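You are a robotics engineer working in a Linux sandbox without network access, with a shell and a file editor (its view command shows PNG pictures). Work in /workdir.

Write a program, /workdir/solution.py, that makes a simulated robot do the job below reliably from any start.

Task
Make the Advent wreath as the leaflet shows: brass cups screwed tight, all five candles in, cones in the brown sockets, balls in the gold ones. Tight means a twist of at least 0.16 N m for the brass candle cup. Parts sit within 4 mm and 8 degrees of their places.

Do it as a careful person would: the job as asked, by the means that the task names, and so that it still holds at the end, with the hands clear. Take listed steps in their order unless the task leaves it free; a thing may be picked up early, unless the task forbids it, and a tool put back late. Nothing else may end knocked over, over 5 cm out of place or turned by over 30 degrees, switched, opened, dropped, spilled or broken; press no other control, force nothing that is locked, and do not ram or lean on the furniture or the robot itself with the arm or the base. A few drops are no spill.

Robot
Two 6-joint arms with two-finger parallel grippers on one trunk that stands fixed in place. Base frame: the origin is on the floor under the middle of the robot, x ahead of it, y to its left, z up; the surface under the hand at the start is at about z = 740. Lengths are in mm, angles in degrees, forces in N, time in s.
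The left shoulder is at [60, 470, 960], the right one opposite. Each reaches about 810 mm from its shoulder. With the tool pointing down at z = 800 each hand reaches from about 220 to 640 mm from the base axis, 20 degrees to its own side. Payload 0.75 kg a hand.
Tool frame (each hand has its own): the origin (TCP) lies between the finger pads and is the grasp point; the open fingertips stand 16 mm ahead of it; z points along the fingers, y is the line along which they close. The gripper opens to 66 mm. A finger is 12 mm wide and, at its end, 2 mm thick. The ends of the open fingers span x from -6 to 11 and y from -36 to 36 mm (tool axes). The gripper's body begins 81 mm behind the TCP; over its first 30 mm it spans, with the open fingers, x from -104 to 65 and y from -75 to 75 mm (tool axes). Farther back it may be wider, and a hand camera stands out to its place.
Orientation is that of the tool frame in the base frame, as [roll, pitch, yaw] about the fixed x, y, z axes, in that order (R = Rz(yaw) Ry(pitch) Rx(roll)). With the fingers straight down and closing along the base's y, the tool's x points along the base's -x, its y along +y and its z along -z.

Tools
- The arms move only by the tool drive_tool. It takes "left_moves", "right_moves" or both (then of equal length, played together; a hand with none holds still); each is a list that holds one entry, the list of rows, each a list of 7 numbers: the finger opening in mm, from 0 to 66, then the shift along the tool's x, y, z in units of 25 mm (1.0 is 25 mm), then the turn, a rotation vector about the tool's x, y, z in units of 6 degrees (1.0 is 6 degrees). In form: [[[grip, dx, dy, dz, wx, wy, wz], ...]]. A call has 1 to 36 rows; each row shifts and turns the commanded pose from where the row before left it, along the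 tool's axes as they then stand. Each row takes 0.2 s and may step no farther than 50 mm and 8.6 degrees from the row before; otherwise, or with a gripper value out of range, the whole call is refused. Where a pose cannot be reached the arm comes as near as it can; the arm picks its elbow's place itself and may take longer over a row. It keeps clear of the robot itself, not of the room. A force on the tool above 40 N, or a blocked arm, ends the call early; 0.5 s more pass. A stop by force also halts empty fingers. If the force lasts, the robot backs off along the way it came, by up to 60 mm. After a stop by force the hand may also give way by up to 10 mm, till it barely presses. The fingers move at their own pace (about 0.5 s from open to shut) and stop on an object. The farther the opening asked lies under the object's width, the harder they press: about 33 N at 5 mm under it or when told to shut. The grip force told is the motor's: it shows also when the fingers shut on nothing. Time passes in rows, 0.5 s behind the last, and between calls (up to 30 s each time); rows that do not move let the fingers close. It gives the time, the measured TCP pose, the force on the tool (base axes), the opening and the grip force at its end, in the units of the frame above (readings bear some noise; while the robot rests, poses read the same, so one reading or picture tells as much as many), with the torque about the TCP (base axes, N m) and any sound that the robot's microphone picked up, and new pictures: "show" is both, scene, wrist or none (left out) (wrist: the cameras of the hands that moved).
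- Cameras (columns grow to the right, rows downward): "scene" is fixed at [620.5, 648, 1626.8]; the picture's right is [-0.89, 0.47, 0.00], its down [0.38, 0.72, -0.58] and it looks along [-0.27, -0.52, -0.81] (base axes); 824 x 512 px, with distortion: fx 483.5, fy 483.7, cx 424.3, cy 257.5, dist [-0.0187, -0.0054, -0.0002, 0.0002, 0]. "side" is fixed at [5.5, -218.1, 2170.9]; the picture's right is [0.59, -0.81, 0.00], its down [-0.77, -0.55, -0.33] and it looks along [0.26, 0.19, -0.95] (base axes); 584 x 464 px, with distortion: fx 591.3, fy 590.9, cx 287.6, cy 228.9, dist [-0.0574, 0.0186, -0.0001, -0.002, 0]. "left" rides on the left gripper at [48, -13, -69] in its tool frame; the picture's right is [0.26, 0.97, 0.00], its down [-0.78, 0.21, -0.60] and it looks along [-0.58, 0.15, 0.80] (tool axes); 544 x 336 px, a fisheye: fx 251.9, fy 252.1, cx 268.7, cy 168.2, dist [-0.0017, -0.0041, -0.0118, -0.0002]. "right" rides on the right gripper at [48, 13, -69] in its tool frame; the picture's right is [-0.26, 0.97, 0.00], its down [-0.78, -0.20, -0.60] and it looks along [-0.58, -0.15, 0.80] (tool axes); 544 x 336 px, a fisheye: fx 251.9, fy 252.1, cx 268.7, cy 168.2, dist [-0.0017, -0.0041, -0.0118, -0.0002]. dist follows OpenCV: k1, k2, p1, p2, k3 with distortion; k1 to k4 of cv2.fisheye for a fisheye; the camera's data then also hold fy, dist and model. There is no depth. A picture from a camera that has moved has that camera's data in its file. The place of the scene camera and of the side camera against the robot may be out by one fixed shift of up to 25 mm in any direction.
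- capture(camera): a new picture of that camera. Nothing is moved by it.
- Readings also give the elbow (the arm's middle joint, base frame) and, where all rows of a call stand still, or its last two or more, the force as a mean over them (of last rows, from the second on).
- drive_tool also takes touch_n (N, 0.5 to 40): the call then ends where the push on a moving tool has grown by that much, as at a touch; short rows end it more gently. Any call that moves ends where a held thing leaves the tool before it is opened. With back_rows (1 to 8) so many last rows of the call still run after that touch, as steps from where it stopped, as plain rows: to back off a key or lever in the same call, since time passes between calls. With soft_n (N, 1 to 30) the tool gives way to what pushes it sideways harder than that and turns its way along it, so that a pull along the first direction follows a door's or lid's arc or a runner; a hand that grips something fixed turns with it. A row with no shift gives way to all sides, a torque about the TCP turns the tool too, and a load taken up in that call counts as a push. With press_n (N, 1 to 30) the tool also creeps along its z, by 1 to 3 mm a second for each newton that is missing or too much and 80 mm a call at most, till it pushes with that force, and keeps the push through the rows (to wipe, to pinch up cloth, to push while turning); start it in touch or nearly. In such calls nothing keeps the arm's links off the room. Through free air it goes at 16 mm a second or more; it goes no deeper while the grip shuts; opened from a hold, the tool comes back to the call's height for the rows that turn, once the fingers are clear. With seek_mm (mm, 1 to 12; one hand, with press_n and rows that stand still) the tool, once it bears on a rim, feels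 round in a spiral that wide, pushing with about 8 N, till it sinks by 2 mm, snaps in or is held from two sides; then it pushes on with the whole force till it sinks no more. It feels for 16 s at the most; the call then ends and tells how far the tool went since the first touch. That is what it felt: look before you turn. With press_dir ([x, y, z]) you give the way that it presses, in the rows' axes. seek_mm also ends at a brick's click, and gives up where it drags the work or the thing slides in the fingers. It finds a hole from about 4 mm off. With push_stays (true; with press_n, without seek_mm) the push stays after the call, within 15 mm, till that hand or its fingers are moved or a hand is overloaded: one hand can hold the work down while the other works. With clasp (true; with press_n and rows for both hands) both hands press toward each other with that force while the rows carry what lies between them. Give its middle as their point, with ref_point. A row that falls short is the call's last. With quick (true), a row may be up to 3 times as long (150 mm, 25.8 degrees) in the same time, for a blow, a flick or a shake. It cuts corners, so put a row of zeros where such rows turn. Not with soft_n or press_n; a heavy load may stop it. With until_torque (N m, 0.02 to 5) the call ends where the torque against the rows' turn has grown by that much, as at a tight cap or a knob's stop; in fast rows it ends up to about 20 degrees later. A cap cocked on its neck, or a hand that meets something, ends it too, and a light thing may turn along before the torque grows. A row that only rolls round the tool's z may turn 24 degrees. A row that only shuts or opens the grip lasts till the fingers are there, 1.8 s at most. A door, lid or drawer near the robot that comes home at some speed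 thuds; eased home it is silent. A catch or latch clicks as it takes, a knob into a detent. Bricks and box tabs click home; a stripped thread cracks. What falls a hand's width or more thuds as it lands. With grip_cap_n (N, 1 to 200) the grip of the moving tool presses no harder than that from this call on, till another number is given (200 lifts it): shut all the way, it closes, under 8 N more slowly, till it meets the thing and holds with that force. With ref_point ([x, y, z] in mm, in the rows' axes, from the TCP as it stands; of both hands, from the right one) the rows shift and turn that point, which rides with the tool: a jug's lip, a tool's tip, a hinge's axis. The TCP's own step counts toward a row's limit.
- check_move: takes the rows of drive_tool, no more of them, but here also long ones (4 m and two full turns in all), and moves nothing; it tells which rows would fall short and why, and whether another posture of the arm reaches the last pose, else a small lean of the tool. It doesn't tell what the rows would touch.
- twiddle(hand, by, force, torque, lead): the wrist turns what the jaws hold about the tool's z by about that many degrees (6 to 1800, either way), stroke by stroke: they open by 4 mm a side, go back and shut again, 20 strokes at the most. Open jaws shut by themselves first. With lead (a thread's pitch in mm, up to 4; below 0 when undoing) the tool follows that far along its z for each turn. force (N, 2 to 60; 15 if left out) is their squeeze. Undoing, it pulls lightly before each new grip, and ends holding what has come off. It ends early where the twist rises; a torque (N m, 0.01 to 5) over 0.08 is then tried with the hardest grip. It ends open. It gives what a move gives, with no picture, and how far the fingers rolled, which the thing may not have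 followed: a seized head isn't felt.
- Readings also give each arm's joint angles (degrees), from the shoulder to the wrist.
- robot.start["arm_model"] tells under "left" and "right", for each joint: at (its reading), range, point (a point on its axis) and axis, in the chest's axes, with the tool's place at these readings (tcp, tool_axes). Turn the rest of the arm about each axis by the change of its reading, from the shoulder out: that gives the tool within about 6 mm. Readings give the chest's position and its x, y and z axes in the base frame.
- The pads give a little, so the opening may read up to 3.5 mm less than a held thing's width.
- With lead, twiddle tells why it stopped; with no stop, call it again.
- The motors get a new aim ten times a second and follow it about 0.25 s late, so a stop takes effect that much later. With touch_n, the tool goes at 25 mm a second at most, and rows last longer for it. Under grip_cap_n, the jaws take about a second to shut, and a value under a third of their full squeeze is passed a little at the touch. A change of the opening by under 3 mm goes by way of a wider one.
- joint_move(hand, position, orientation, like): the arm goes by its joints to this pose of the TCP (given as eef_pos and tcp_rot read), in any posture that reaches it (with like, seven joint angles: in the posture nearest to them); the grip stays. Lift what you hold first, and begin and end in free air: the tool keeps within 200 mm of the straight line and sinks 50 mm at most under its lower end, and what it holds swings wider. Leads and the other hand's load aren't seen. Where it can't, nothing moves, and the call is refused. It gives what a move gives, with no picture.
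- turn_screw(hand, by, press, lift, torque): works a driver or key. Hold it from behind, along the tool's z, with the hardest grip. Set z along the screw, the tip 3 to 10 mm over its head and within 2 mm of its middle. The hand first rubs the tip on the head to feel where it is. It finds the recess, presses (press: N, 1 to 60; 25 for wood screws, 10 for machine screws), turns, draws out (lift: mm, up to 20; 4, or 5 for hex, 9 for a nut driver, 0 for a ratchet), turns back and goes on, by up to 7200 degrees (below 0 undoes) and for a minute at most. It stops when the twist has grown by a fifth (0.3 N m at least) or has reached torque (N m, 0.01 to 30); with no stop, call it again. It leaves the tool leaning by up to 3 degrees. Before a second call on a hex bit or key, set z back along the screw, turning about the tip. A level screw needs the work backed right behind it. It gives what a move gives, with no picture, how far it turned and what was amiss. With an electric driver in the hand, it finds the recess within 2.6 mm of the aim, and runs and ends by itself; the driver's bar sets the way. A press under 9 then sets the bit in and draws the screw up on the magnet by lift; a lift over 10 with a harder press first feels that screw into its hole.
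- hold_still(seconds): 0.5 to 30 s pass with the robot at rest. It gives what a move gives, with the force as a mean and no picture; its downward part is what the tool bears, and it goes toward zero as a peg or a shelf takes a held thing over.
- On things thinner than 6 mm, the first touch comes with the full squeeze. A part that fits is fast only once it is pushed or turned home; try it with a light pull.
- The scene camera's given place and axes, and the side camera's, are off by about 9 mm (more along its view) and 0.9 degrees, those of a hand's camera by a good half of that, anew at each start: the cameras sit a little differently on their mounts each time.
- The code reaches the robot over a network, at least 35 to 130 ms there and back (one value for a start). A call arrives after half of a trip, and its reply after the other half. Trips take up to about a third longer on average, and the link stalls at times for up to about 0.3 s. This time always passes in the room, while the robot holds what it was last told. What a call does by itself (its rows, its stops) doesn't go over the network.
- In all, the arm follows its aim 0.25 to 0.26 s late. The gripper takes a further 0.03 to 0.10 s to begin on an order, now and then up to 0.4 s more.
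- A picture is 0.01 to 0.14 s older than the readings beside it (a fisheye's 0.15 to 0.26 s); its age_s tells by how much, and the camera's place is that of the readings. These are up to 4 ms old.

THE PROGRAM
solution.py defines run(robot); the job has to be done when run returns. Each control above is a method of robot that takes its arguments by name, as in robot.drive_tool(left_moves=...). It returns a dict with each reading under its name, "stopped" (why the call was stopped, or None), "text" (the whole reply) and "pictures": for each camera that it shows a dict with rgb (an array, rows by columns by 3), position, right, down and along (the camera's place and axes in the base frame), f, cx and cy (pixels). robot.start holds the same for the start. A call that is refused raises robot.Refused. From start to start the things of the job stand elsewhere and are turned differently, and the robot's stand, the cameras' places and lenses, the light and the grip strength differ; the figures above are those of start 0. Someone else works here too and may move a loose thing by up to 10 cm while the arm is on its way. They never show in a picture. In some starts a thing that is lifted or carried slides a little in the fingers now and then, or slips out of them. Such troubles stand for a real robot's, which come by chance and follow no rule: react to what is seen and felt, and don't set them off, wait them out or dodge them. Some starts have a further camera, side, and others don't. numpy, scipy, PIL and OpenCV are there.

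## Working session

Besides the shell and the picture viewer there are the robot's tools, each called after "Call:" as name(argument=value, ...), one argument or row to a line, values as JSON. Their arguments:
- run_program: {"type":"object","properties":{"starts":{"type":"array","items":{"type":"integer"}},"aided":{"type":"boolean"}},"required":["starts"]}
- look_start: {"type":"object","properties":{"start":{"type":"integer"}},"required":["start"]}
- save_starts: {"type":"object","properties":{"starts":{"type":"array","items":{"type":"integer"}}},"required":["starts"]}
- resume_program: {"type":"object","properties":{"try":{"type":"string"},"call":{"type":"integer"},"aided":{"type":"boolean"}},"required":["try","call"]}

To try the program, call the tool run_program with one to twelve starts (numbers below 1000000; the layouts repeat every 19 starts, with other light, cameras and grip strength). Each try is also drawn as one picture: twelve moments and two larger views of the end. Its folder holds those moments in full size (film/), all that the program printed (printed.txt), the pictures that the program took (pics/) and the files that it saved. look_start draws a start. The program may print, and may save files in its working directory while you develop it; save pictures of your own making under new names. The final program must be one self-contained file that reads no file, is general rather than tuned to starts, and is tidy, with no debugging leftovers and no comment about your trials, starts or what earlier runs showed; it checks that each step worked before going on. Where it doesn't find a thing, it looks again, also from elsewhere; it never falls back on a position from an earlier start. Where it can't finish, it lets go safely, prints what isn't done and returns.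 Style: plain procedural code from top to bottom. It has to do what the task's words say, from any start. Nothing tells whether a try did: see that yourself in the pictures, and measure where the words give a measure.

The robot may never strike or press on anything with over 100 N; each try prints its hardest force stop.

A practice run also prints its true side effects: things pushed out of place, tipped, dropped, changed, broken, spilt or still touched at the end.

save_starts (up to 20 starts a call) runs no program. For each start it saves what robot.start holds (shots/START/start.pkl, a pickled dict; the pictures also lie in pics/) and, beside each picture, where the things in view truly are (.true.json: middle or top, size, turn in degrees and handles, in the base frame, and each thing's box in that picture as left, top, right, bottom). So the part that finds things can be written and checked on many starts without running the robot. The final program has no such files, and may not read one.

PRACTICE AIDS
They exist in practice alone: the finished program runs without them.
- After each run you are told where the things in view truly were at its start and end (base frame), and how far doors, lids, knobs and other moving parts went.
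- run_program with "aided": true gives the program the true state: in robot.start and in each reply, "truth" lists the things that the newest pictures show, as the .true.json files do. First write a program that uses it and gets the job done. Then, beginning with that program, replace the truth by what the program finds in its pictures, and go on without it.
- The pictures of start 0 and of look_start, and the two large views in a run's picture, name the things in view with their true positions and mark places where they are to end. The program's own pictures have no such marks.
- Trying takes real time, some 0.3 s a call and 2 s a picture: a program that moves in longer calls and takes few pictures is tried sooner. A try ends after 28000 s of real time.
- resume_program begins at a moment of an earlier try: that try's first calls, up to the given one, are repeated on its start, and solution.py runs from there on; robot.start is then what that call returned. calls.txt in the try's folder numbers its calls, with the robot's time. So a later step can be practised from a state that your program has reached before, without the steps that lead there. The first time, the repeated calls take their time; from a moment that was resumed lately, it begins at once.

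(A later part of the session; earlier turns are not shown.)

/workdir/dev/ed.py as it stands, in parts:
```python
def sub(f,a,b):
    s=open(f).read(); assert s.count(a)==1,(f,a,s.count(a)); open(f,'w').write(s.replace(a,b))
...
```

```bash
cd /workdir/dev; cat p5_things.py p6_plan.py p7_skills.py
```

```text
# ---------------------------------------------------------------- the parts

PICKS = ("cone", "ball")
COUNT = {"cup": 4, "pillar": 1, "cone": 4, "ball": 4, "candle": 4}
COLOUR = {"cup": "gold", "pillar": "white", "cone": "cone", "ball": "gold", "candle": "red"}
SHAPE = {"cup": [(0, 0), (20, 0), (20, 12), (14, 12), (14, 36), (0, 36)],
         "pillar": tube(25, 0, 100),
         "cone": [(0, 24), (9, 25), (14.5, 31), (16, 39), (14.5, 49), (11, 57), (6.5, 64), (3, 69), (0, 69)],
         "ball": [(19 * np.sin(a), 48 - 19 * np.cos(a)) for a in np.radians(np.arange(0, 181, 15))],
         "candle": [(0, 0), (10.5, 0), (10.5, 20), (7.2, 142), (5, 150), (0, 150)]}
STEM = tube(2.75, 0, 26)
# Each part as a few balls along its axis: height and radius.
BLOBS = {"cup": [(8, 18), (26, 14)], "pillar": [(25, 24), (50, 24), (75, 24)], "cone": [(38, 15), (55, 11)],
         "ball": [(48, 19)], "candle": [(50, 9), (80, 8), (110, 8), (140, 7)]}
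RACK_FLOOR, RACK_TOP = 6.0, 32.0
LEAFLET_WIDTH, LEAFLET_LEAN, LEAFLET_HEIGHT = 424.0, np.radians(18), 285.0


def size(kind):
    """A part's greatest radius and its height."""
    return np.max(SHAPE[kind], axis=0)


def part_edges(kind, above=-1.0, origin=0.0):
    """The edges of a part from some height up, in a frame that lies at the height origin on its axis."""
    def edges(eye):
        eye = eye + origin * UP
        step = np.linalg.norm(eye - size(kind)[1] / 2 * UP) / 90
        P, M = silhouette(SHAPE[kind], eye, step)
        found = [(P[P[:, 2] > above] - origin * UP, M[P[:, 2] > above], COLOUR[kind], 0)]
        if kind in PICKS:
            P, M = silhouette(STEM, eye, step / 2)
            keep = (P[:, 2] > above) & (P[:, 2] < 21) & ~pierces(SHAPE[kind], eye, P + 3 * UP)
            found.append((P[keep] - origin * UP, M[keep], "stem", 1))
        return found
    return edges


def fit_standing(views, kind, p, off_by=6.0):
    """Fit a part that stands upright about here."""
    edges = part_edges(kind, RACK_TOP if kind == "candle" else -1.0)
    scale = max(v["f"] / np.linalg.norm(v["c"] - p) for v in views)
    spans = np.maximum(3, np.round(off_by * scale * np.array([1.3, 0.8, 0.4, 0.2])))
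    return fit(views, edges, p, np.eye(3), doubt([off_by, off_by, 1.0], 0.7), spans,
               slack=max(1.0, 0.9 * scale) if kind == "cone" else 1.0)


def votes(views, kind, xs, ys):
    """For each spot of the table, how much the pictures look as if the part stood there."""
    X, Y = np.meshgrid(xs, ys, indexing="ij")
    ground = np.stack([X, Y, np.full_like(X, TABLE)], -1)
    total, weight = np.zeros(X.shape), np.zeros(X.shape)
    for view in views:
        inside, outside = [], []
        for z, r in BLOBS[kind]:
            centre = ground + z * UP
            sight = unit(centre - view["c"])
            side = unit(np.cross(sight, UP))
            rise = np.cross(side, sight)
            inside += [centre + 0.6 * r * d for d in (side, -side, rise, -rise)]
            outside += [centre + (r + 7) * d for d in (side, -side)]
            if z == BLOBS[kind][-1][0]:
                outside.append(centre + (r + 14) * rise)
            if z == BLOBS[kind][0][0] and kind != "candle":
                outside.append(centre - (r + 14) * rise)
        uv = [project(view, P) for P in inside + outside]
        value = [sample(view["maps"][COLOUR[kind]], u) for u in uv]
        seen = np.min([sample(view["free"], u) for u in uv], 0) * (300 / np.linalg.norm(ground - view["c"], axis=-1)) ** 2
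        total += seen * (np.mean(value[:len(inside)], 0) - np.mean(value[len(inside):], 0))
        weight += seen
    return total / (weight + 0.15)


def candidates(views, kind, xs, ys, most):
    """The likeliest standing places of a kind of part, each checked by its outline."""
    score = votes(views, kind, xs, ys)
    X, Y = np.meshgrid(xs, ys, indexing="ij")
    ground = np.stack([X, Y, np.full_like(X, TABLE)], -1)
    score[(np.linalg.norm(ground - WORLD["ring"][0], axis=-1) < 150) | (leaflet_distance(ground + 10 * UP) < 5)] = 0
    found = []
    for _ in range(most):
        i = np.unravel_index(np.argmax(score), score.shape)
        vote, p = score[i], ground[i] + RACK_FLOOR * (kind == "candle") * UP
        if vote < 0.15:
            break
        score[np.linalg.norm(ground - ground[i], axis=-1) < size(kind)[0] + 18] = 0
        near = sorted(views, key=lambda v: np.linalg.norm(v["c"] - p) + 1e3 * (not shows(v, kind, p)))[:3]
        outline = fit_standing(near, kind, p)
        found.append({"kind": kind, "p": np.r_[outline["p"][:2], p[2]], "score": float(vote * outline["share"]), "place": None})
    return found


def shows(view, kind, p):
    """Whether a part standing here would be in the picture, clear of the fingers."""
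    points = [p + z * UP + r * d for z, r in BLOBS[kind] for d in np.vstack([np.eye(3), -np.eye(3)])]
    return sample(view["free"], project(view, points)[None]).mean() > 0.9


def list_parts(views):
    """Choose the best candidates from the whole table, one to a spot and as many as the job has."""
    xs, ys = np.arange(PLATFORM_EDGE + 10, 780, 5.0), np.arange(-720.0, 660, 5.0)
    found = [c for kind, n in COUNT.items() for c in candidates(views, kind, xs, ys, n + 5)]
    things = [t for t in WORLD["things"] if t["place"] is not None]
    for c in sorted(found, key=lambda c: -c["score"]):
        wanted = sum(t["kind"] == c["kind"] for t in things) < COUNT[c["kind"]]
        if wanted and c["score"] > 0.15 and all(np.linalg.norm((c["p"] - t["p"])[:2]) > 30 for t in things):
            things.append(c)
    WORLD["things"] = things
    DEBUG('parts', [(c['kind'], c['p'][:2].round().tolist(), round(c['score'], 2), any(c is t for t in things)) for c in sorted(found, key=lambda c: -c["score"])])


def leaflet_distance(points):
    """How far points are from the leaflet, a tent card whose frame lies amid its front foot."""
    p, R = WORLD["leaflet"]
    x, y, z = np.moveaxis((points - p) @ R, -1, 0)
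    depth = LEAFLET_HEIGHT * np.tan(LEAFLET_LEAN)
    face = (np.abs(x - depth) - depth) * np.cos(LEAFLET_LEAN) + z * np.sin(LEAFLET_LEAN)
    gaps = np.array([np.maximum(face, z - LEAFLET_HEIGHT), np.abs(y) - LEAFLET_WIDTH / 2])
    return np.where(gaps.min(0) > 0, np.hypot(*gaps), gaps.max(0))


def find_leaflet(views):
    """Place the leaflet where white card meets the table along its foot and both its sides."""
    slope, half = np.array([np.sin(LEAFLET_LEAN), 0, np.cos(LEAFLET_LEAN)]), LEAFLET_WIDTH / 2
    across = np.array([0.0, 1.0, 0.0])
    rim = [(y * across, -slope) for y in np.linspace(-190, 190, 12)]
    rim += [(s * half * across + h * slope, s * across) for s in (1, -1) for h in (10, 25, 40, 55, 70)]
    P, out = (np.array(x) for x in zip(*rim))
    X, Y = np.meshgrid(np.arange(150.0, 330, 5), np.arange(-160.0, 161, 8))
    feet = WORLD["ring"][0] + np.stack([X.ravel(), Y.ravel(), 0 * X.ravel()], -1)
    best = []
    for yaw in np.radians(np.arange(-20, 21, 2)):
        score = np.zeros(len(feet))
        for view in views:
            uv = [project(view, feet[:, None] + (P + d * out) @ rot_z(yaw).T) for d in (-6, 8)]
            white = [sample(view["maps"]["white"], u) for u in uv]
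            score += ((white[0] - white[1]) * sample(view["free"], uv[0]) * sample(view["free"], uv[1])).sum(1)
        best.append((score.max(), yaw, int(score.argmax())))
    score, yaw, i = max(best)
    WORLD["leaflet"] = feet[i], rot_z(yaw)
    DEBUG('leaflet', feet[i], np.degrees(yaw), score)


# ---------------------------------------------------------------- keeping clear

PLATFORM_EDGE, PLATFORM_TOP = 181.0, 835.0
WALL_FROM_RING = 620.0
# Sections of a finger: tool z, least and greatest tool x, inner and outer face beyond the pad.
FINGER_SECTIONS = [(16, -2, 9, 0, 2), (5, -6, 12, 0.5, 7), (-8, -11, 15, 1, 13), (-22, -17, 19, 2, 19),
                   (-36, -22, 24, 3, 25), (-50, -28, 28, 4, 28), (-65, -26, 22, 4, 26)]
FINGER_BALLS = np.array([(x, y, z, 1) for z, x0, x1, *faces in FINGER_SECTIONS for y in faces
                         for x in np.linspace(x0, x1, int((x1 - x0) / 14) + 2)], float)
BODY_BALLS = np.array([(x, y, -85, 13) for x in (-16, 10) for y in np.linspace(-65, 65, 9)]
                      + [(x, y, -117, 21) for x in (-100, -72) for y in (-10, 10)]
                      + [(-45, 0, -122, 16), (-8, 0, -118, 30), (0, 0, -160, 42), (0, 0, -200, 40)], float)


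def arm_balls(hand, q, width):
    """Balls (x, y, z, radius) that cover the hand, what it holds and the forearm."""
    p, R, joints, _ = chain(hand, q + ARM[hand]["offset"])
    side, held = -13 * SIDE[hand], ARM[hand]["held"]
    finger = FINGER_BALLS + [0, width / 2, 0, 0]
    balls = [finger, finger * [1, -1, 1, 1], BODY_BALLS, [(55, side, -83, 13), (35, side, -90, 12)]]
    if held:
        radius, height = size(held["kind"])
        levels = [(6, 6)] + BLOBS[held["kind"]] if held["kind"] in PICKS else \
            [(z, radius) for z in np.arange(radius / 2, height, radius)]
        balls.append([(*(held["p"] + z * held["R"][:, 2]), r) for z, r in levels])
    balls = np.concatenate(balls)
    balls[:, :3] = p + balls[:, :3] @ R.T
    forearm = [(*(joints[3] + s * (joints[2] - joints[3])), 42) for s in (0.2, 0.4, 0.6, 0.8, 1.0)]
    return np.vstack([balls, forearm])


def posts(ignore=None):
    """All that stands on the table, as upright cylinders (x, y, radius, top)."""
    p, R = WORLD["ring"]
    rows = [(*(p + R @ place)[:2], 7.5, TABLE + SOCKET_TOP) for k, place in enumerate(PLACES) if k % 3 < 2]
    rows += [(*(p + R @ place)[:2], 36, TABLE + 24) for place in PLACES] + [(*p[:2], 31, TABLE + 23)]
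    rows += [(*spot[:2], 36, TABLE + RACK_TOP) for spot in WORLD["rack"]]
    for thing in WORLD["things"]:
        if thing is not ignore:
            (radius, height), (x, y, z) = size(thing["kind"]), thing["p"]
            if thing["kind"] == "cup":
                rows += [(x, y, radius, z + 11), (x, y, 14, z + height)]
            elif thing["kind"] == "candle":
                rows += [(x, y, radius, z + 60), (x, y, 9, z + height + 6)]
            else:
                rows.append((x, y, radius, z + height + 8 * (thing["kind"] == "pillar")))
    return np.array(rows)


def clearance_gauge(hand, width, ignore=None):
    """A function of the joint angles: the least gap between this arm and everything else."""
    cylinders, other = posts(ignore), ARM[OTHER[hand]]
    beside = arm_balls(OTHER[hand], other["q"], other["width"])[::2]

    def clearance(q):
        balls = arm_balls(hand, q, width)
        P, r = balls[:, :3], balls[:, 3]
        out = np.hypot(P[:, :1] - cylinders[:, 0], P[:, 1:2] - cylinders[:, 1]) - cylinders[:, 2]
        over = P[:, 2:] - cylinders[:, 3]
        gaps = [np.where((out > 0) & (over > 0), np.hypot(out, over), np.maximum(out, over)).min(1),
                np.maximum(P[:, 0] - PLATFORM_EDGE, P[:, 2] - PLATFORM_TOP), P[:, 2] - TABLE + 6,
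                P[:, 1] - WORLD["ring"][0][1] + WALL_FROM_RING, leaflet_distance(P),
                (cdist(P, beside[:, :3]) - beside[:, 3]).min(1) - 10]
        return (np.min(gaps, 0) - r).min()
    return clearance


def upward(hand, q, height):
    """Joint angles straight up to a tool height, drawing in where the arm gets too short."""
    p, R = forward(hand, q + ARM[hand]["offset"])
    path = [q]
    for z in np.linspace(p[2], height, int(max(0, height - p[2] + 20) / 25) + 1)[1:]:
        p[2] = z
        for _ in range(12):
            q = joints_for(hand, p, R)
            if q is not None and np.abs(q - path[-1]).max() < 0.5:
                path.append(q)
                break
            p = p - 5 * radial(path[-1][0])
        else:
            break
    return path


def between(hand, q0, q1):
    """Joint angles evenly from one posture to another, in steps of about one drive row."""
    (p0, _), (p1, _) = forward(hand, q0), forward(hand, q1)
    n = int(max(np.linalg.norm(p1 - p0) / 36, np.degrees(np.abs(q1 - q0).max()) / 6)) + 1
    return [q0 + (q1 - q0) * k / n for k in range(1, n + 1)]


def travel(hand, p, R, grip=None, ignore=None):
    """Go up, across and down to a pose, by the lowest way that keeps clear of everything."""
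    arm = ARM[hand]
    goal = joints_for(hand, p, R)
    if goal is None:
        raise Trouble("the %s hand cannot reach %s" % (hand, np.round(p)))
    clearance = clearance_gauge(hand, max(arm["width"], grip or 0), ignore)
    leaving, arriving = min(clearance(arm["q"]), 14) - 4, min(clearance(goal), 14) - 4
    ways = []
    for height in np.arange(max(p[2], arm["p"][2]), 1160, 25):
        up, down = upward(hand, arm["q"], height), upward(hand, goal, height)[::-1]
        ends = min([clearance(q) - leaving for q in up] + [clearance(q) - arriving for q in down])
        for drawn_in in (0, 1, 2):
            middle = (up[-1] + down[0]) / 2 + drawn_in * np.radians([0, -12, 14, 0, 0, 0])
            across = between(hand, up[-1], middle) + between(hand, middle, down[0]) if drawn_in else \
                between(hand, up[-1], down[0])
            margin = min([ends] + [clearance(q) - 20 for q in [up[-1]] + across])
            ways.append((margin, up[1:] + across + down[1:]))
            if margin >= 0:
                break
        if margin >= 0:
            break
    margin, path = max(ways, key=lambda way: way[0])
    if margin < -12:
        raise Trouble("the %s hand has no clear way to %s" % (hand, np.round(p)))
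    stopped = follow(hand, path, grip)
    if stopped:
        raise Trouble("the %s hand was stopped: %s" % (hand, stopped))


def park(hand):
    travel(hand, np.array([250.0, 400 * SIDE[hand], 1030]), pointing(-20 * SIDE[hand]))


def best_yaw(hand, point, pitch, width, ignore=None, rise=60.0, lift=0.0):
    """The tool's best heading for coming straight down to a point: (merit, yaw), or None."""
    clearance = clearance_gauge(hand, width, ignore)
    options = []
    for turn in range(-165, 166, 15):
        yaw = bearing(hand, point) + turn
        R = pointing(yaw, pitch)
        postures = [joints_for(hand, point + z * UP, R) for z in (lift, (lift + rise) / 2, rise)]
        if any(q is None or q[4] < np.radians(18) or np.abs(q[[3, 5]]).max() > np.radians(155) for q in postures):
            continue
        stretch = max(0, 42 - np.degrees(postures[0][2]), 30 - np.degrees(postures[2][2]))
        gap = min(clearance(q) for q in postures)
        if gap > 2:
            options.append((min(gap, 14) - abs(turn) / 40 - stretch / 3, yaw))
    return max(options, default=None)


# ---------------------------------------------------------------- picking up and putting in

GRIP_HEIGHT = {"cup": 34.0, "pillar": 84.0, "cone": 41.0, "ball": 48.0, "candle": 100.0}
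GRIP_WIDTH = {"cup": 28.0, "pillar": 50.0, "cone": 31.0, "ball": 38.0, "candle": 17.0}


def opening(kind):
    return min(OPEN, GRIP_WIDTH[kind] + 22)


def hover_height(kind):
    """How far above its grip the fingertips are clear of a part's top."""
    return size(kind)[1] - GRIP_HEIGHT[kind] + 34


def locate(hand, thing, off_by):
    view = look(hand)
    found = fit_standing([view], thing["kind"], thing["p"], off_by)
    DEBUG(hand, 'locate', thing['kind'], view, found, thing['p'])
    if found["share"] < 0.4 or found["count"] < 15:
        return False
    thing["p"] = np.r_[found["p"][:2], thing["p"][2]]
    return True


def measure_held(hand, views, slide=2.0, swing=4.0):
    """Update how the part lies in the fingers from pictures taken while holding it."""
    held = ARM[hand]["held"]
    kind, (p, R) = held["kind"], views[-1]["tool"]
    origin = GRIP_HEIGHT[kind]
    axes = np.kron(np.eye(2), R)
    lean = swing if kind in PICKS else 1.0
    prior = axes @ doubt([slide, 0.7, slide], [lean, swing, lean]) @ axes.T
    found = fit(views, part_edges(kind, origin=origin), p + R @ (held["p"] + origin * held["R"][:, 2]), R @ held["R"],
                prior, (14, 9, 6, 4), slack=2.5 if kind == "cone" else 1.2)
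    before = held["p"]
    held["R"] = R.T @ found["R"]
    held["p"] = R.T @ (found["p"] - p) - origin * held["R"][:, 2]
    DEBUG(hand, 'held', kind, views[-1], found, before, held['p'], held['R'][:, 2], ARM[hand]['width'])
    return found


def pick_up(hand, thing, pitch):
    arm, kind = ARM[hand], thing["kind"]
    grip, rise = GRIP_HEIGHT[kind] * UP, hover_height(kind)
    choice = best_yaw(hand, thing["p"] + grip, pitch, opening(kind), thing, rise)
    DEBUG('pick', kind, thing['p'], pitch, choice)
    R = pointing(choice[1], pitch)
    travel(hand, thing["p"] + grip + rise * UP, R, opening(kind))
    locate(hand, thing, 6)
    move(hand, thing["p"] + grip + rise * UP, R)
    move(hand, thing["p"] + grip + 4 * UP, R, step=15)
    locate(hand, thing, 2.5)
    settle(hand, np.zeros(3), thing["p"] + grip, across=1.2, height=2.0)
    p, R = here(hand)
    drive(hand, [arm["q"]], 0, rest=3)
    middle = R.T @ (thing["p"] + grip - p) * [1, 0, 1]
    arm["held"] = {"kind": kind, "p": middle - R.T @ grip, "R": R.T}
    WORLD["things"] = [t for t in WORLD["things"] if t is not thing]
    move(hand, p + 45 * UP, R, step=15)
    measure_held(hand, [look(hand)])


def upright(hand, foot, yaw, pitch):
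    """The tool pose that holds the part upright with its foot at this point."""
    held, R = ARM[hand]["held"], pointing(yaw, pitch)
    R = from_vector(np.cross(R @ held["R"][:, 2], UP)) @ R
    return foot - R @ held["p"], R


def spot(place, height):
    p, R = WORLD["ring"]
    return p + height * UP + (0 if place == CENTRE else R @ PLACES[place])


def see_ring(hand, view, off_by=4.0):
    """Fit the ring in this picture; returns its pose as this posture of the arm sees it."""
    held = ARM[hand]["held"]
    if held:
        view = dict(view, free=view["free"].copy())
        p, R = view["tool"]
        rim = radial(np.arange(12) * np.pi / 6)
        for shape in [SHAPE[held["kind"]]] + [STEM] * (held["kind"] in PICKS):
            points = np.concatenate([r * rim + z * UP for r, z in shape])
            paint(view, view["free"], p + (held["p"] + points @ held["R"].T) @ R.T, 0, grow=4)
    found = fit([view], ring_edges, *WORLD["ring"], doubt([off_by, off_by, 1.5], [0.4, 0.4, off_by / 3]), (12, 8, 5, 3))
    DEBUG(hand, 'ring', view, found, np.degrees(to_vector(found['R'])))
    WORLD["ring"] = np.r_[found["p"][:2], TABLE], level(found["R"])
    return found["p"], found["R"]


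def line_up(hand, place, mouth, pitch):
    """Bring the held part's foot just above a place on the ring; returns the point below it at table height."""
    arm = ARM[hand]
    held = arm["held"]
    grip = GRIP_HEIGHT[held["kind"]]
    mine = spot(place, mouth + 12 + grip)
    choice = best_yaw(hand, mine, pitch, opening(held["kind"]), rise=40)
    DEBUG('place', place, pitch, choice)
    yaw = choice[1]
    travel(hand, *upright(hand, spot(place, mouth + 30), yaw, pitch))
    for above in (9, 3):
        view = look(hand)
        measure_held(hand, [view], 1.0, 2.0)
        p, R = see_ring(hand, view)
        target = p + (0 if place == CENTRE else R @ PLACES[place]) + mouth * (R[:, 2] - UP)
        if above == 9:
            move(hand, *upright(hand, target + (mouth + above) * UP, yaw, pitch), step=10)
    settle(hand, held["p"], target + (mouth + 3) * UP)
    return target, yaw
```

```bash
cd /workdir/dev; cat p9_debug.py xlib.py x3.py build.py dv.py ed.py k1.py; cat ../tr.py; nproc; free -g
```

```text
# ---------------------------------------------------------------- debugging (not in the final program)
import pickle as _pickle, os as _os, time as _time
np.set_printoptions(suppress=True, linewidth=220, precision=2)
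_N = [0]
_LOG = [None]
def DEBUG(*args):
    import copy
    if _LOG[0] is None: _LOG[0] = open('debug.txt', 'a', buffering=1)
    out = []; view = None; fits = []
    for a in args:
        if isinstance(a, dict) and 'image' in a: view = a
        elif isinstance(a, dict) and 'good' in a:
            fits.append(a); out.append('[n%d s%.2f p%s sp%s]' % (a['count'], a['share'], a['p'].round(1), a['spread'][:3].round(1)))
        elif isinstance(a, (float, np.floating)): out.append('%.2f' % a)
        else: out.append(str(a))
    tag = ''
    if view is not None:
        if 'id' not in view:
            _N[0] += 1; view['id'] = _N[0]
        _os.makedirs('dbg', exist_ok=True)
        keep = {k: v for k, v in view.items() if k not in ('maps', 'free', 'depth', 'image')}
        keep['png'] = cv2.imencode('.png', view['image'].astype(np.uint8))[1]
        keep['fits'] = view['fits'] = view.get('fits', []) + [{k: f[k] for k in ('uv', 'good', 'p', 'R')} for f in fits]
        keep['ARM'] = copy.deepcopy(ARM); keep['WORLD'] = copy.deepcopy({k: v for k, v in WORLD.items() if k != 'robot'})
        keep['text'] = ' '.join(out)[:60]
        _pickle.dump(keep, open('dbg/%03d.pkl' % view['id'], 'wb')); tag = '#%d' % view['id']
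    rb = WORLD.get('robot')
    _LOG[0].write('c%d t%.0f %s %s\n' % (getattr(rb, 'n', 0), getattr(rb, 't', 0), tag, ' '.join(out)))

class Spy:
    def __init__(self, robot):
        self.robot = robot; self.start = robot.start; self.Refused = robot.Refused; self.n = 0; self.t = 0; self.truth = robot.start.get('truth')
        self.f = open('replies.txt', 'a', buffering=1); self.raw = open('raw.pkl', 'ab')
    def __getattr__(self, name):
        fn = getattr(self.robot, name)
        def call(**k):
            r = fn(**k); self.n += 1; self.t = r.get('t', self.t); self.last = r
            if r.get('truth'): self.truth = r['truth']
            if name != 'capture':
                _pickle.dump((self.n, name, k, {a: b for a, b in r.items() if a not in ('pictures', 'truth')}, {h: ARM[h]['command'] for h in ARM}), self.raw); self.raw.flush()
            hand = k.get('hand') or ('left' if 'left_moves' in k else 'right')
            extra = [l for l in r['text'].split('\n') if not l.startswith(('t:', 'left_', 'right_', 'chest', 'taken')) and 'joints allow' not in l]
            if name != 'capture':
                self.f.write('c%d t%.1f %s %s %s pos%s F%s T%s g%s/%s %s %s\n' % (self.n, self.t, name, hand, {a: (len(b[0]) if a.endswith('moves') else b) for a, b in k.items() if a != 'hand'},
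                    r.get(hand + '_eef_pos'), r.get(hand + '_ft_force'), r.get(hand + '_wrist_torque'), r.get(hand + '_grip_width'), r.get(hand + '_gripper_force'), r.get('stopped') or '', extra or ''))
            return r
        return call
NAMES={'brass':'cup','white':'pillar','pine':'cone','gold':'ball','red':'candle'}
def survey():
    views=[]; seen={}; more=[]
    def go(h,p,R): follow(h,between(h,ARM[h]['q'],joints_for(h,p,R)))
    def rest(h): go(h,[250,SIDE[h]*400,1030],pointing(-SIDE[h]*20))
    rest('left')
    for h in ('right','left'):
        s=SIDE[h]
        views+=calibrate(h)
        follow(h,upward(h,ARM[h]['q'],1000)[1:])
        for x,y,yaw,pitch in ((290,190,-20,-10),(450,270,0,0),(460,450,0,0),(290,460,0,-15),(270,380,-60,-15)):
            go(h,[x,s*y,1000],pointing(s*yaw,pitch))
            more.append(look(h))
            if y==190: add_sighting(more[-1],False)
        rest(h)
    for v in views+more: place_camera(v)
    for v in more: DEBUG('survey',v)
    find_leaflet(views[::2]); list_parts(more)
    T=[{'kind':NAMES[t['name'].split()[0]],'p':np.array(t['centre'][:2]+[746. if 'red' in t['name'] else 740.]),'place':None} for t in WORLD['robot'].start['truth'] if t['name'].split()[0] in NAMES]
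    T+=[t for t in WORLD['things'] if t['kind']=='cup' and all(np.linalg.norm(t['p']-u['p'])>30 for u in T)]
    WORLD['things']=T; WORLD['rack']=[t['p'].copy() for t in T if t['kind']=='candle']
    DEBUG('end',more[-1])
def near_truth(p,r=45):
    return [(t['name'][:9],t['centre'],t['yaw'],t['tilt'],t['foot_top_z']) for t in WORLD['robot'].truth if np.linalg.norm((np.array(t['centre'])-p)[:2])<r or 'ring' in t['name']]
def foot(h): return ARM[h]['p']+ARM[h]['R']@ARM[h]['held']['p']
def tw(h,**k):
    r=note(WORLD['robot'].twiddle(hand=h,**k)); ARM[h]['command']=ARM[h]['q'].copy(); ARM[h]['grip']=ARM[h]['width']
    DEBUG('twiddle',k,ARM[h]['p'],np.degrees(ARM[h]['q']),ARM[h]['width'],r['stopped'],{a:b for a,b in r.items() if not a.startswith(('left','right','chest','truth','text','pictures'))})
    return r
def sounds(): return [l for l in WORLD['robot'].last['text'].split('\n') if 'sound' in l or 'heard' in l or 'click' in l]
def down(h,target,z0,z1,fmax,step=3):
    tip=ARM[h]['held']['p']
    for z in np.arange(z0,z1,-step):
        nudge(h,tip,target+z*UP); DEBUG('down',z,foot(h)-target,ARM[h]['wrench'],ARM[h]['width'],sounds())
        if ARM[h]['wrench'][2]>fmax: break
def enter(h,target,mouth):
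    tip=ARM[h]['held']['p']
    for k in range(4):
        nudge(h,tip,target+(mouth-5)*UP,step=3); DEBUG('enter',k,foot(h)-target-mouth*UP,ARM[h]['wrench'])
        if foot(h)[2]-target[2]<mouth-2.7: return True
        nudge(h,tip,target+(mouth+3)*UP); settle(h,tip,target+(mouth+3)*UP)
def roll(h,deg,per=20,**k):
    a=ARM[h]; n=int(abs(deg)/per)+1
    rows=[[a['grip'],0,0,0,0,0,deg/n/6]]*n
    r=note(WORLD['robot'].drive_tool(**{h+'_moves':[rows]},**k))
    if r['stopped']: a['command']=a['q'].copy()
    else: a['command']=a['command']+np.radians([0,0,0,0,0,deg])
    return r['stopped']
def put(h,kind,target,seat,place):
    ARM[h]['held']=None; drive(h,[ARM[h]['q']],GRIP_WIDTH[kind]+16,rest=2)
    p,R=here(h); move(h,p+hover_height(kind)*UP,R,step=15)
    t={'kind':kind,'p':target+seat*UP,'place':place}; WORLD['things'].append(t); WORLD['filled'][place]=kind
    v=look(h); f=fit([v],part_edges(kind,above=30 if kind!='cup' else -1),t['p'],np.eye(3),doubt(3,3)); DEBUG('placed',v,f,target,np.degrees(to_vector(f['R'])),near_truth(target,25))
    return t
def best(h,kind,pitch):
    ts=[t for t in WORLD['things'] if t['kind']==kind and t['place'] is None]
    return max(ts,key=lambda t:(best_yaw(h,t['p']+GRIP_HEIGHT[kind]*UP,pitch,opening(kind),t,hover_height(kind)) or (-99,0))[0])
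def run(robot):
  robot=Spy(robot); begin(robot); survey()
  try:
    h='right'; a=ARM[h]; place=8
    pick_up(h,best(h,'cup',0),0)
    target,yaw=line_up(h,place,30.5,0); enter(h,target,30.5); down(h,target,24,20,6)
    v=look(h); DEBUG('on stud',v,near_truth(target)); a['held']=None
    for k in range(6):
        set_grip(h,38); roll(h,-150-np.degrees(a['q'][5]),23); set_grip(h,0)
        st=roll(h,300,12 if k<2 else 9,until_torque=0.12); DEBUG('stroke',np.degrees(a['q']),a['p']-target,a['wrench'],a['width'],st)
        v=look(h); DEBUG('after',v,near_truth(target))
        if st: break
    for k in range(14):
        roll(h,1.5 if k<8 else 3); DEBUG('more',np.degrees(a['q'][5]),np.degrees(a['command'][5]),a['wrench'],sounds())
        if k%3==1: robot.capture(camera=h); DEBUG(near_truth(target))
    put(h,'cup',target,22,place)
    pick_up(h,best(h,'pillar',20),20)
    target,yaw=line_up(h,CENTRE,22.4,20); enter(h,target,22.4); down(h,target,15,-5,20); put(h,'pillar',target,10,CENTRE)
    pick_up(h,best(h,'candle',25),25)
    target,yaw=line_up(h,place,58,25); enter(h,target,58); down(h,target,50,15,25); put(h,'candle',target,35,place)
    WORLD['filled'][place]='cup'
    park(h); h='left'
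    for kind,place in (('cone',3),('ball',4)):
      pick_up(h,best(h,kind,20),20)
      target,yaw=line_up(h,place,38,20); enter(h,target,38); down(h,target,30,0,20); t=put(h,kind,target,20,place)
      if kind=='ball':
        t['p'][2]=760; pick_up(h,t,20); DEBUG(near_truth(target,25))
  except Trouble as e: DEBUG(e)
import sys,glob,os
os.chdir('/workdir/dev')
src=''.join(open(f).read() for f in sorted(glob.glob('p[1-9]_*.py')))
open('core.py','w').write(src)
if len(sys.argv)>1: src+="\n"+open("xlib.py").read()+"\n"+open(sys.argv[1]).read()
else: src=src.replace('def run(robot):','def _run(robot):')+'\ndef run(robot):\n    _run(Spy(robot))\n'
open('/workdir/solution.py','w').write(src)
import sys,pickle,cv2,numpy as np,glob
import core; from core import *
from mont import mont
def rundir(r): return sorted(glob.glob(f'/workdir/runs/{r}*'))[0]
def getview(run,i,state=True):
    v=pickle.load(open(f'{rundir(run)}/dbg/{i:03d}.pkl','rb'))
    rgb=cv2.imdecode(v['png'],1)
    if state: ARM.update(v['ARM']); WORLD.update(v['WORLD'])
    v['image']=rgb.astype(np.float32); v['maps']=colour_maps(rgb,v['ARM'][v['hand']]['wood'])
    return place_camera(v) if state else v
def overlay(v,fits=(),s=2,mask=False,pts=None):
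    im=cv2.resize(v['image'].astype(np.uint8)[:,:,::-1],None,fx=s,fy=s,interpolation=cv2.INTER_CUBIC)
    im=np.ascontiguousarray((255*(im/255.)**.7).astype(np.uint8))
    if mask:
        cs,_=cv2.findContours(cv2.resize(v['free'],None,fx=s,fy=s,interpolation=cv2.INTER_NEAREST),cv2.RETR_LIST,cv2.CHAIN_APPROX_NONE); cv2.drawContours(im,cs,-1,(255,0,255),1)
    for F in fits:
        for p,g in zip(F['uv'],F['good']): cv2.circle(im,tuple(int(x) for x in np.round((p+.5)*s-.5)),1,(255,255,0) if g else (0,0,255),-1)
    if pts is not None:
        for p in project(v,pts): cv2.circle(im,tuple(int(x) for x in np.round((p+.5)*s-.5)),1,(0,255,0),-1)
    return im
if __name__=='__main__':
    run,cols,s=sys.argv[1],int(sys.argv[2]),float(sys.argv[3]); ims=[];lab=[]
    for a in sys.argv[4:]:
        v=getview(run,int(a.rstrip('mr'))); ims.append(overlay(v,() if a.endswith('r') else v['fits'],s,a.endswith('m'))); lab.append(a+' '+v['text'][:30])
    mont(ims,'/workdir/v/m1.png',cols,1,lab)
def sub(f,a,b):
    s=open(f).read(); assert s.count(a)==1,(f,a,s.count(a)); open(f,'w').write(s.replace(a,b))
def cut(f,a,b,new):
    s=open(f).read(); i=s.index(a); j=s.index(b,i+1) if b else len(s); open(f,'w').write(s[:i]+new+s[j:])
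from dv import *
def raws(run):
    f=open(rundir(run)+'/raw.pkl','rb'); out=[]
    while True:
        try: out.append(pickle.load(f))
        except EOFError: return out
if __name__=='__main__':
  for run in ('006_start1','006_start2','006_start5'):
    R=raws(run); getview(run,1)
    for h in SIDE:
        D=[];T=[]
        for a,b in zip(R,R[1:]):
            if a[3]['stopped']: break
            if h+'_moves' not in a[2]: continue
            note(a[3]); q=ARM[h]['q']; J=jacobian(h,q); J[:3]/=1000
            D.append(b[4][h]-q); T.append(-J.T@ARM[h]['wrench'])
        D=np.array(D);T=np.array(T)
        K=[np.polyfit(D[:,j],T[:,j],1) for j in range(6)]
        print(run,h,len(D),'K',np.array(K)[:,0].round(1),'b',np.array(K)[:,1],'res',np.array([np.std(T[:,j]-np.polyval(K[j],D[:,j])) for j in range(6)]),'sdD',np.degrees(D.std(0)),'mD',np.degrees(D.mean(0)))
import json, glob, pickle, numpy as np
def truth(s):
    T={}
    for f in glob.glob(f'shots/{s}/pics/*.true.json'):
        for t in json.load(open(f))['things']:
            T[(t['name'],tuple(t['centre']))]=t
    return sorted(T.values(), key=lambda t:(t['name'],t['centre']))
if __name__=='__main__':
    for s in range(19):
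        T=truth(s); st=pickle.load(open(f'shots/{s}/start.pkl','rb'))
        print('==',s,st['left_eef_pos'],st['right_eef_pos'],st['chest position'],st['pictures']['scene']['position'],st['pictures']['side']['position'])
        for n in sorted(set(t['name'] for t in T)):
            print('  ',n,[ (int(t['centre'][0]),int(t['centre'][1]))+((t['yaw'],t['foot_top_z']) if 'ring' in n else ()) for t in T if t['name']==n], set(tuple(t['size']) for t in T if t['name']==n))
2
               total        used        free      shared  buff/cache   available
Mem:               3           0           3           0           0           3
Swap:              0           0           0
```

```bash
cd /workdir/dev; python3 - <<'E'
from ed import *
sub('p9_debug.py',"ARM[h]['command']","ARM[h].get('command')")
E
python3 build.py x3.py
```

```text
(no output)
```

Call:
run_program(
  starts=[0,9],
  aided=true,
)

```text
start 0: the program crashed; ended at 230 s after 176 calls; force stops 0; side effects: pillar candle is still touched; picture: runs/011_start0/film.png
truly, at the start (base frame, mm): fir wreath ring middle [392.0, 12.0, 759.0], turned -179.0 degrees; red candle middle [483.0, -238.0, 821.0], turned -89.0 degrees; pine cone pick middle [226.0, 222.0, 775.0], turned 143.0 degrees; gold ball pick middle [571.0, 417.0, 774.0], turned 174.0 degrees; red candle middle [484.0, -294.0, 821.0], turned -89.0 degrees; pine cone pick middle [267.0, 460.0, 775.0], turned 140.0 degrees; gold ball pick middle [470.0, 220.0, 773.0], turned 137.0 degrees; red candle middle [485.0, -350.0, 821.0], turned -89.0 degrees; pine cone pick middle [430.0, 461.0, 775.0], turned 76.0 degrees; gold ball pick middle [491.0, 511.0, 774.0], turned 16.0 degrees; red candle middle [485.0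, -406.0, 821.0], turned -89.0 degrees; pine cone pick middle [351.0, 249.0, 775.0], turned -166.0 degrees; gold ball pick middle [586.0, 323.0, 774.0], turned 10.0 degrees; white pillar candle middle [379.0, -416.0, 790.0], turned 177.0 degrees; brass candle cup middle [407.0, -284.0, 758.0], turned 174.0 degrees; brass candle cup middle [213.0, -312.0, 758.0], turned 160.0 degrees
truly, at the end (base frame, mm): fir wreath ring middle [402.0, 1.0, 759.0], turned 172.0 degrees; red candle middle [483.0, -238.0, 821.0], turned -89.0 degrees; pine cone pick middle [226.0, 222.0, 775.0], turned 143.0 degrees; gold ball pick middle [571.0, 417.0, 774.0], turned 174.0 degrees; red candle middle [484.0, -294.0, 821.0], turned -89.0 degrees; pine cone pick middle [267.0, 460.0, 775.0], turned 140.0 degrees; gold ball pick middle [470.0, 220.0, 773.0], turned 137.0 degrees; red candle middle [485.0, -350.0, 821.0], turned -89.0 degrees; pine cone pick middle [430.0, 461.0, 775.0], turned 76.0 degrees; gold ball pick middle [491.0, 511.0, 774.0], turned 16.0 degrees; red candle middle [485.0, -406.0, 821.0], turned -89.0 degrees; pine cone pick middle [351.0, 249.0, 775.0], turned -166.0 degrees; gold ball pick middle [586.0, 323.0, 774.0], turned 10.0 degrees; white pillar candle middle [385.0, -411.0, 835.0], turned 177.0 degrees; brass candle cup middle [407.0, -284.0, 758.0], turned 174.0 degrees; brass candle cup middle [213.0, -312.0, 758.0], turned 160.0 degrees
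Traceback (most recent call last):
  File "solution.py", line 1180, in run
    target,yaw=line_up(h,CENTRE,22.4,20); enter(h,target,22.4); down(h,target,15,-5,20); put(h,'pillar',target,10,CENTRE)
               ~~~~~~~^^^^^^^^^^^^^^^^^^
  File "solution.py", line 1045, in line_up
    yaw = choice[1]
          ~~~~~~^^^
TypeError: 'NoneType' object is not subscriptable

start 9: the program crashed; ended at 231 s after 176 calls; force stops 0; side effects: none; picture: runs/011_start9/film.png
truly, at the start (base frame, mm): fir wreath ring middle [398.0, -10.0, 759.0], turned -91.0 degrees; red candle middle [459.0, -242.0, 821.0], turned -94.0 degrees; pine cone pick middle [494.0, 189.0, 775.0], turned -68.0 degrees; gold ball pick middle [278.0, 249.0, 774.0], turned 14.0 degrees; red candle middle [455.0, -298.0, 821.0], turned -94.0 degrees; pine cone pick middle [257.0, 398.0, 775.0], turned -135.0 degrees; gold ball pick middle [427.0, 213.0, 773.0], turned 60.0 degrees; red candle middle [451.0, -354.0, 821.0], turned -94.0 degrees; pine cone pick middle [338.0, 232.0, 775.0], turned 34.0 degrees; gold ball pick middle [462.0, 416.0, 774.0], turned -97.0 degrees; red candle middle [448.0, -410.0, 821.0], turned -94.0 degrees; pine cone pick middle [599.0, 395.0, 775.0], turned 31.0 degrees; gold ball pick middle [496.0, 303.0, 774.0], turned 116.0 degrees; white pillar candle middle [223.0, -459.0, 790.0], turned 106.0 degrees; brass candle cup middle [367.0, -366.0, 758.0], turned 120.0 degrees; brass candle cup middle [331.0, -510.0, 758.0], turned -84.0 degrees
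truly, at the end (base frame, mm): fir wreath ring middle [408.0, -17.0, 759.0], turned -101.0 degrees; red candle middle [459.0, -242.0, 821.0], turned -94.0 degrees; pine cone pick middle [494.0, 189.0, 775.0], turned -68.0 degrees; gold ball pick middle [278.0, 249.0, 774.0], turned 14.0 degrees; red candle middle [455.0, -298.0, 821.0], turned -94.0 degrees; pine cone pick middle [257.0, 398.0, 775.0], turned -135.0 degrees; gold ball pick middle [427.0, 213.0, 773.0], turned 60.0 degrees; red candle middle [451.0, -354.0, 821.0], turned -94.0 degrees; pine cone pick middle [338.0, 232.0, 775.0], turned 34.0 degrees; gold ball pick middle [462.0, 416.0, 774.0], turned -97.0 degrees; red candle middle [448.0, -410.0, 821.0], turned -94.0 degrees; pine cone pick middle [599.0, 395.0, 775.0], turned 31.0 degrees; gold ball pick middle [496.0, 303.0, 774.0], turned 116.0 degrees; white pillar candle middle [224.0, -439.0, 790.0], turned 103.0 degrees; brass candle cup middle [367.0, -366.0, 758.0], turned 120.0 degrees; brass candle cup middle [307.0, -85.0, 780.0], turned -37.0 degrees
Traceback (most recent call last):
  File "solution.py", line 1180, in run
    target,yaw=line_up(h,CENTRE,22.4,20); enter(h,target,22.4); down(h,target,15,-5,20); put(h,'pillar',target,10,CENTRE)
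               ~~~~~~~^^^^^^^^^^^^^^^^^^
  File "solution.py", line 1045, in line_up
    yaw = choice[1]
          ~~~~~~^^^
TypeError: 'NoneType' object is not subscriptable
```

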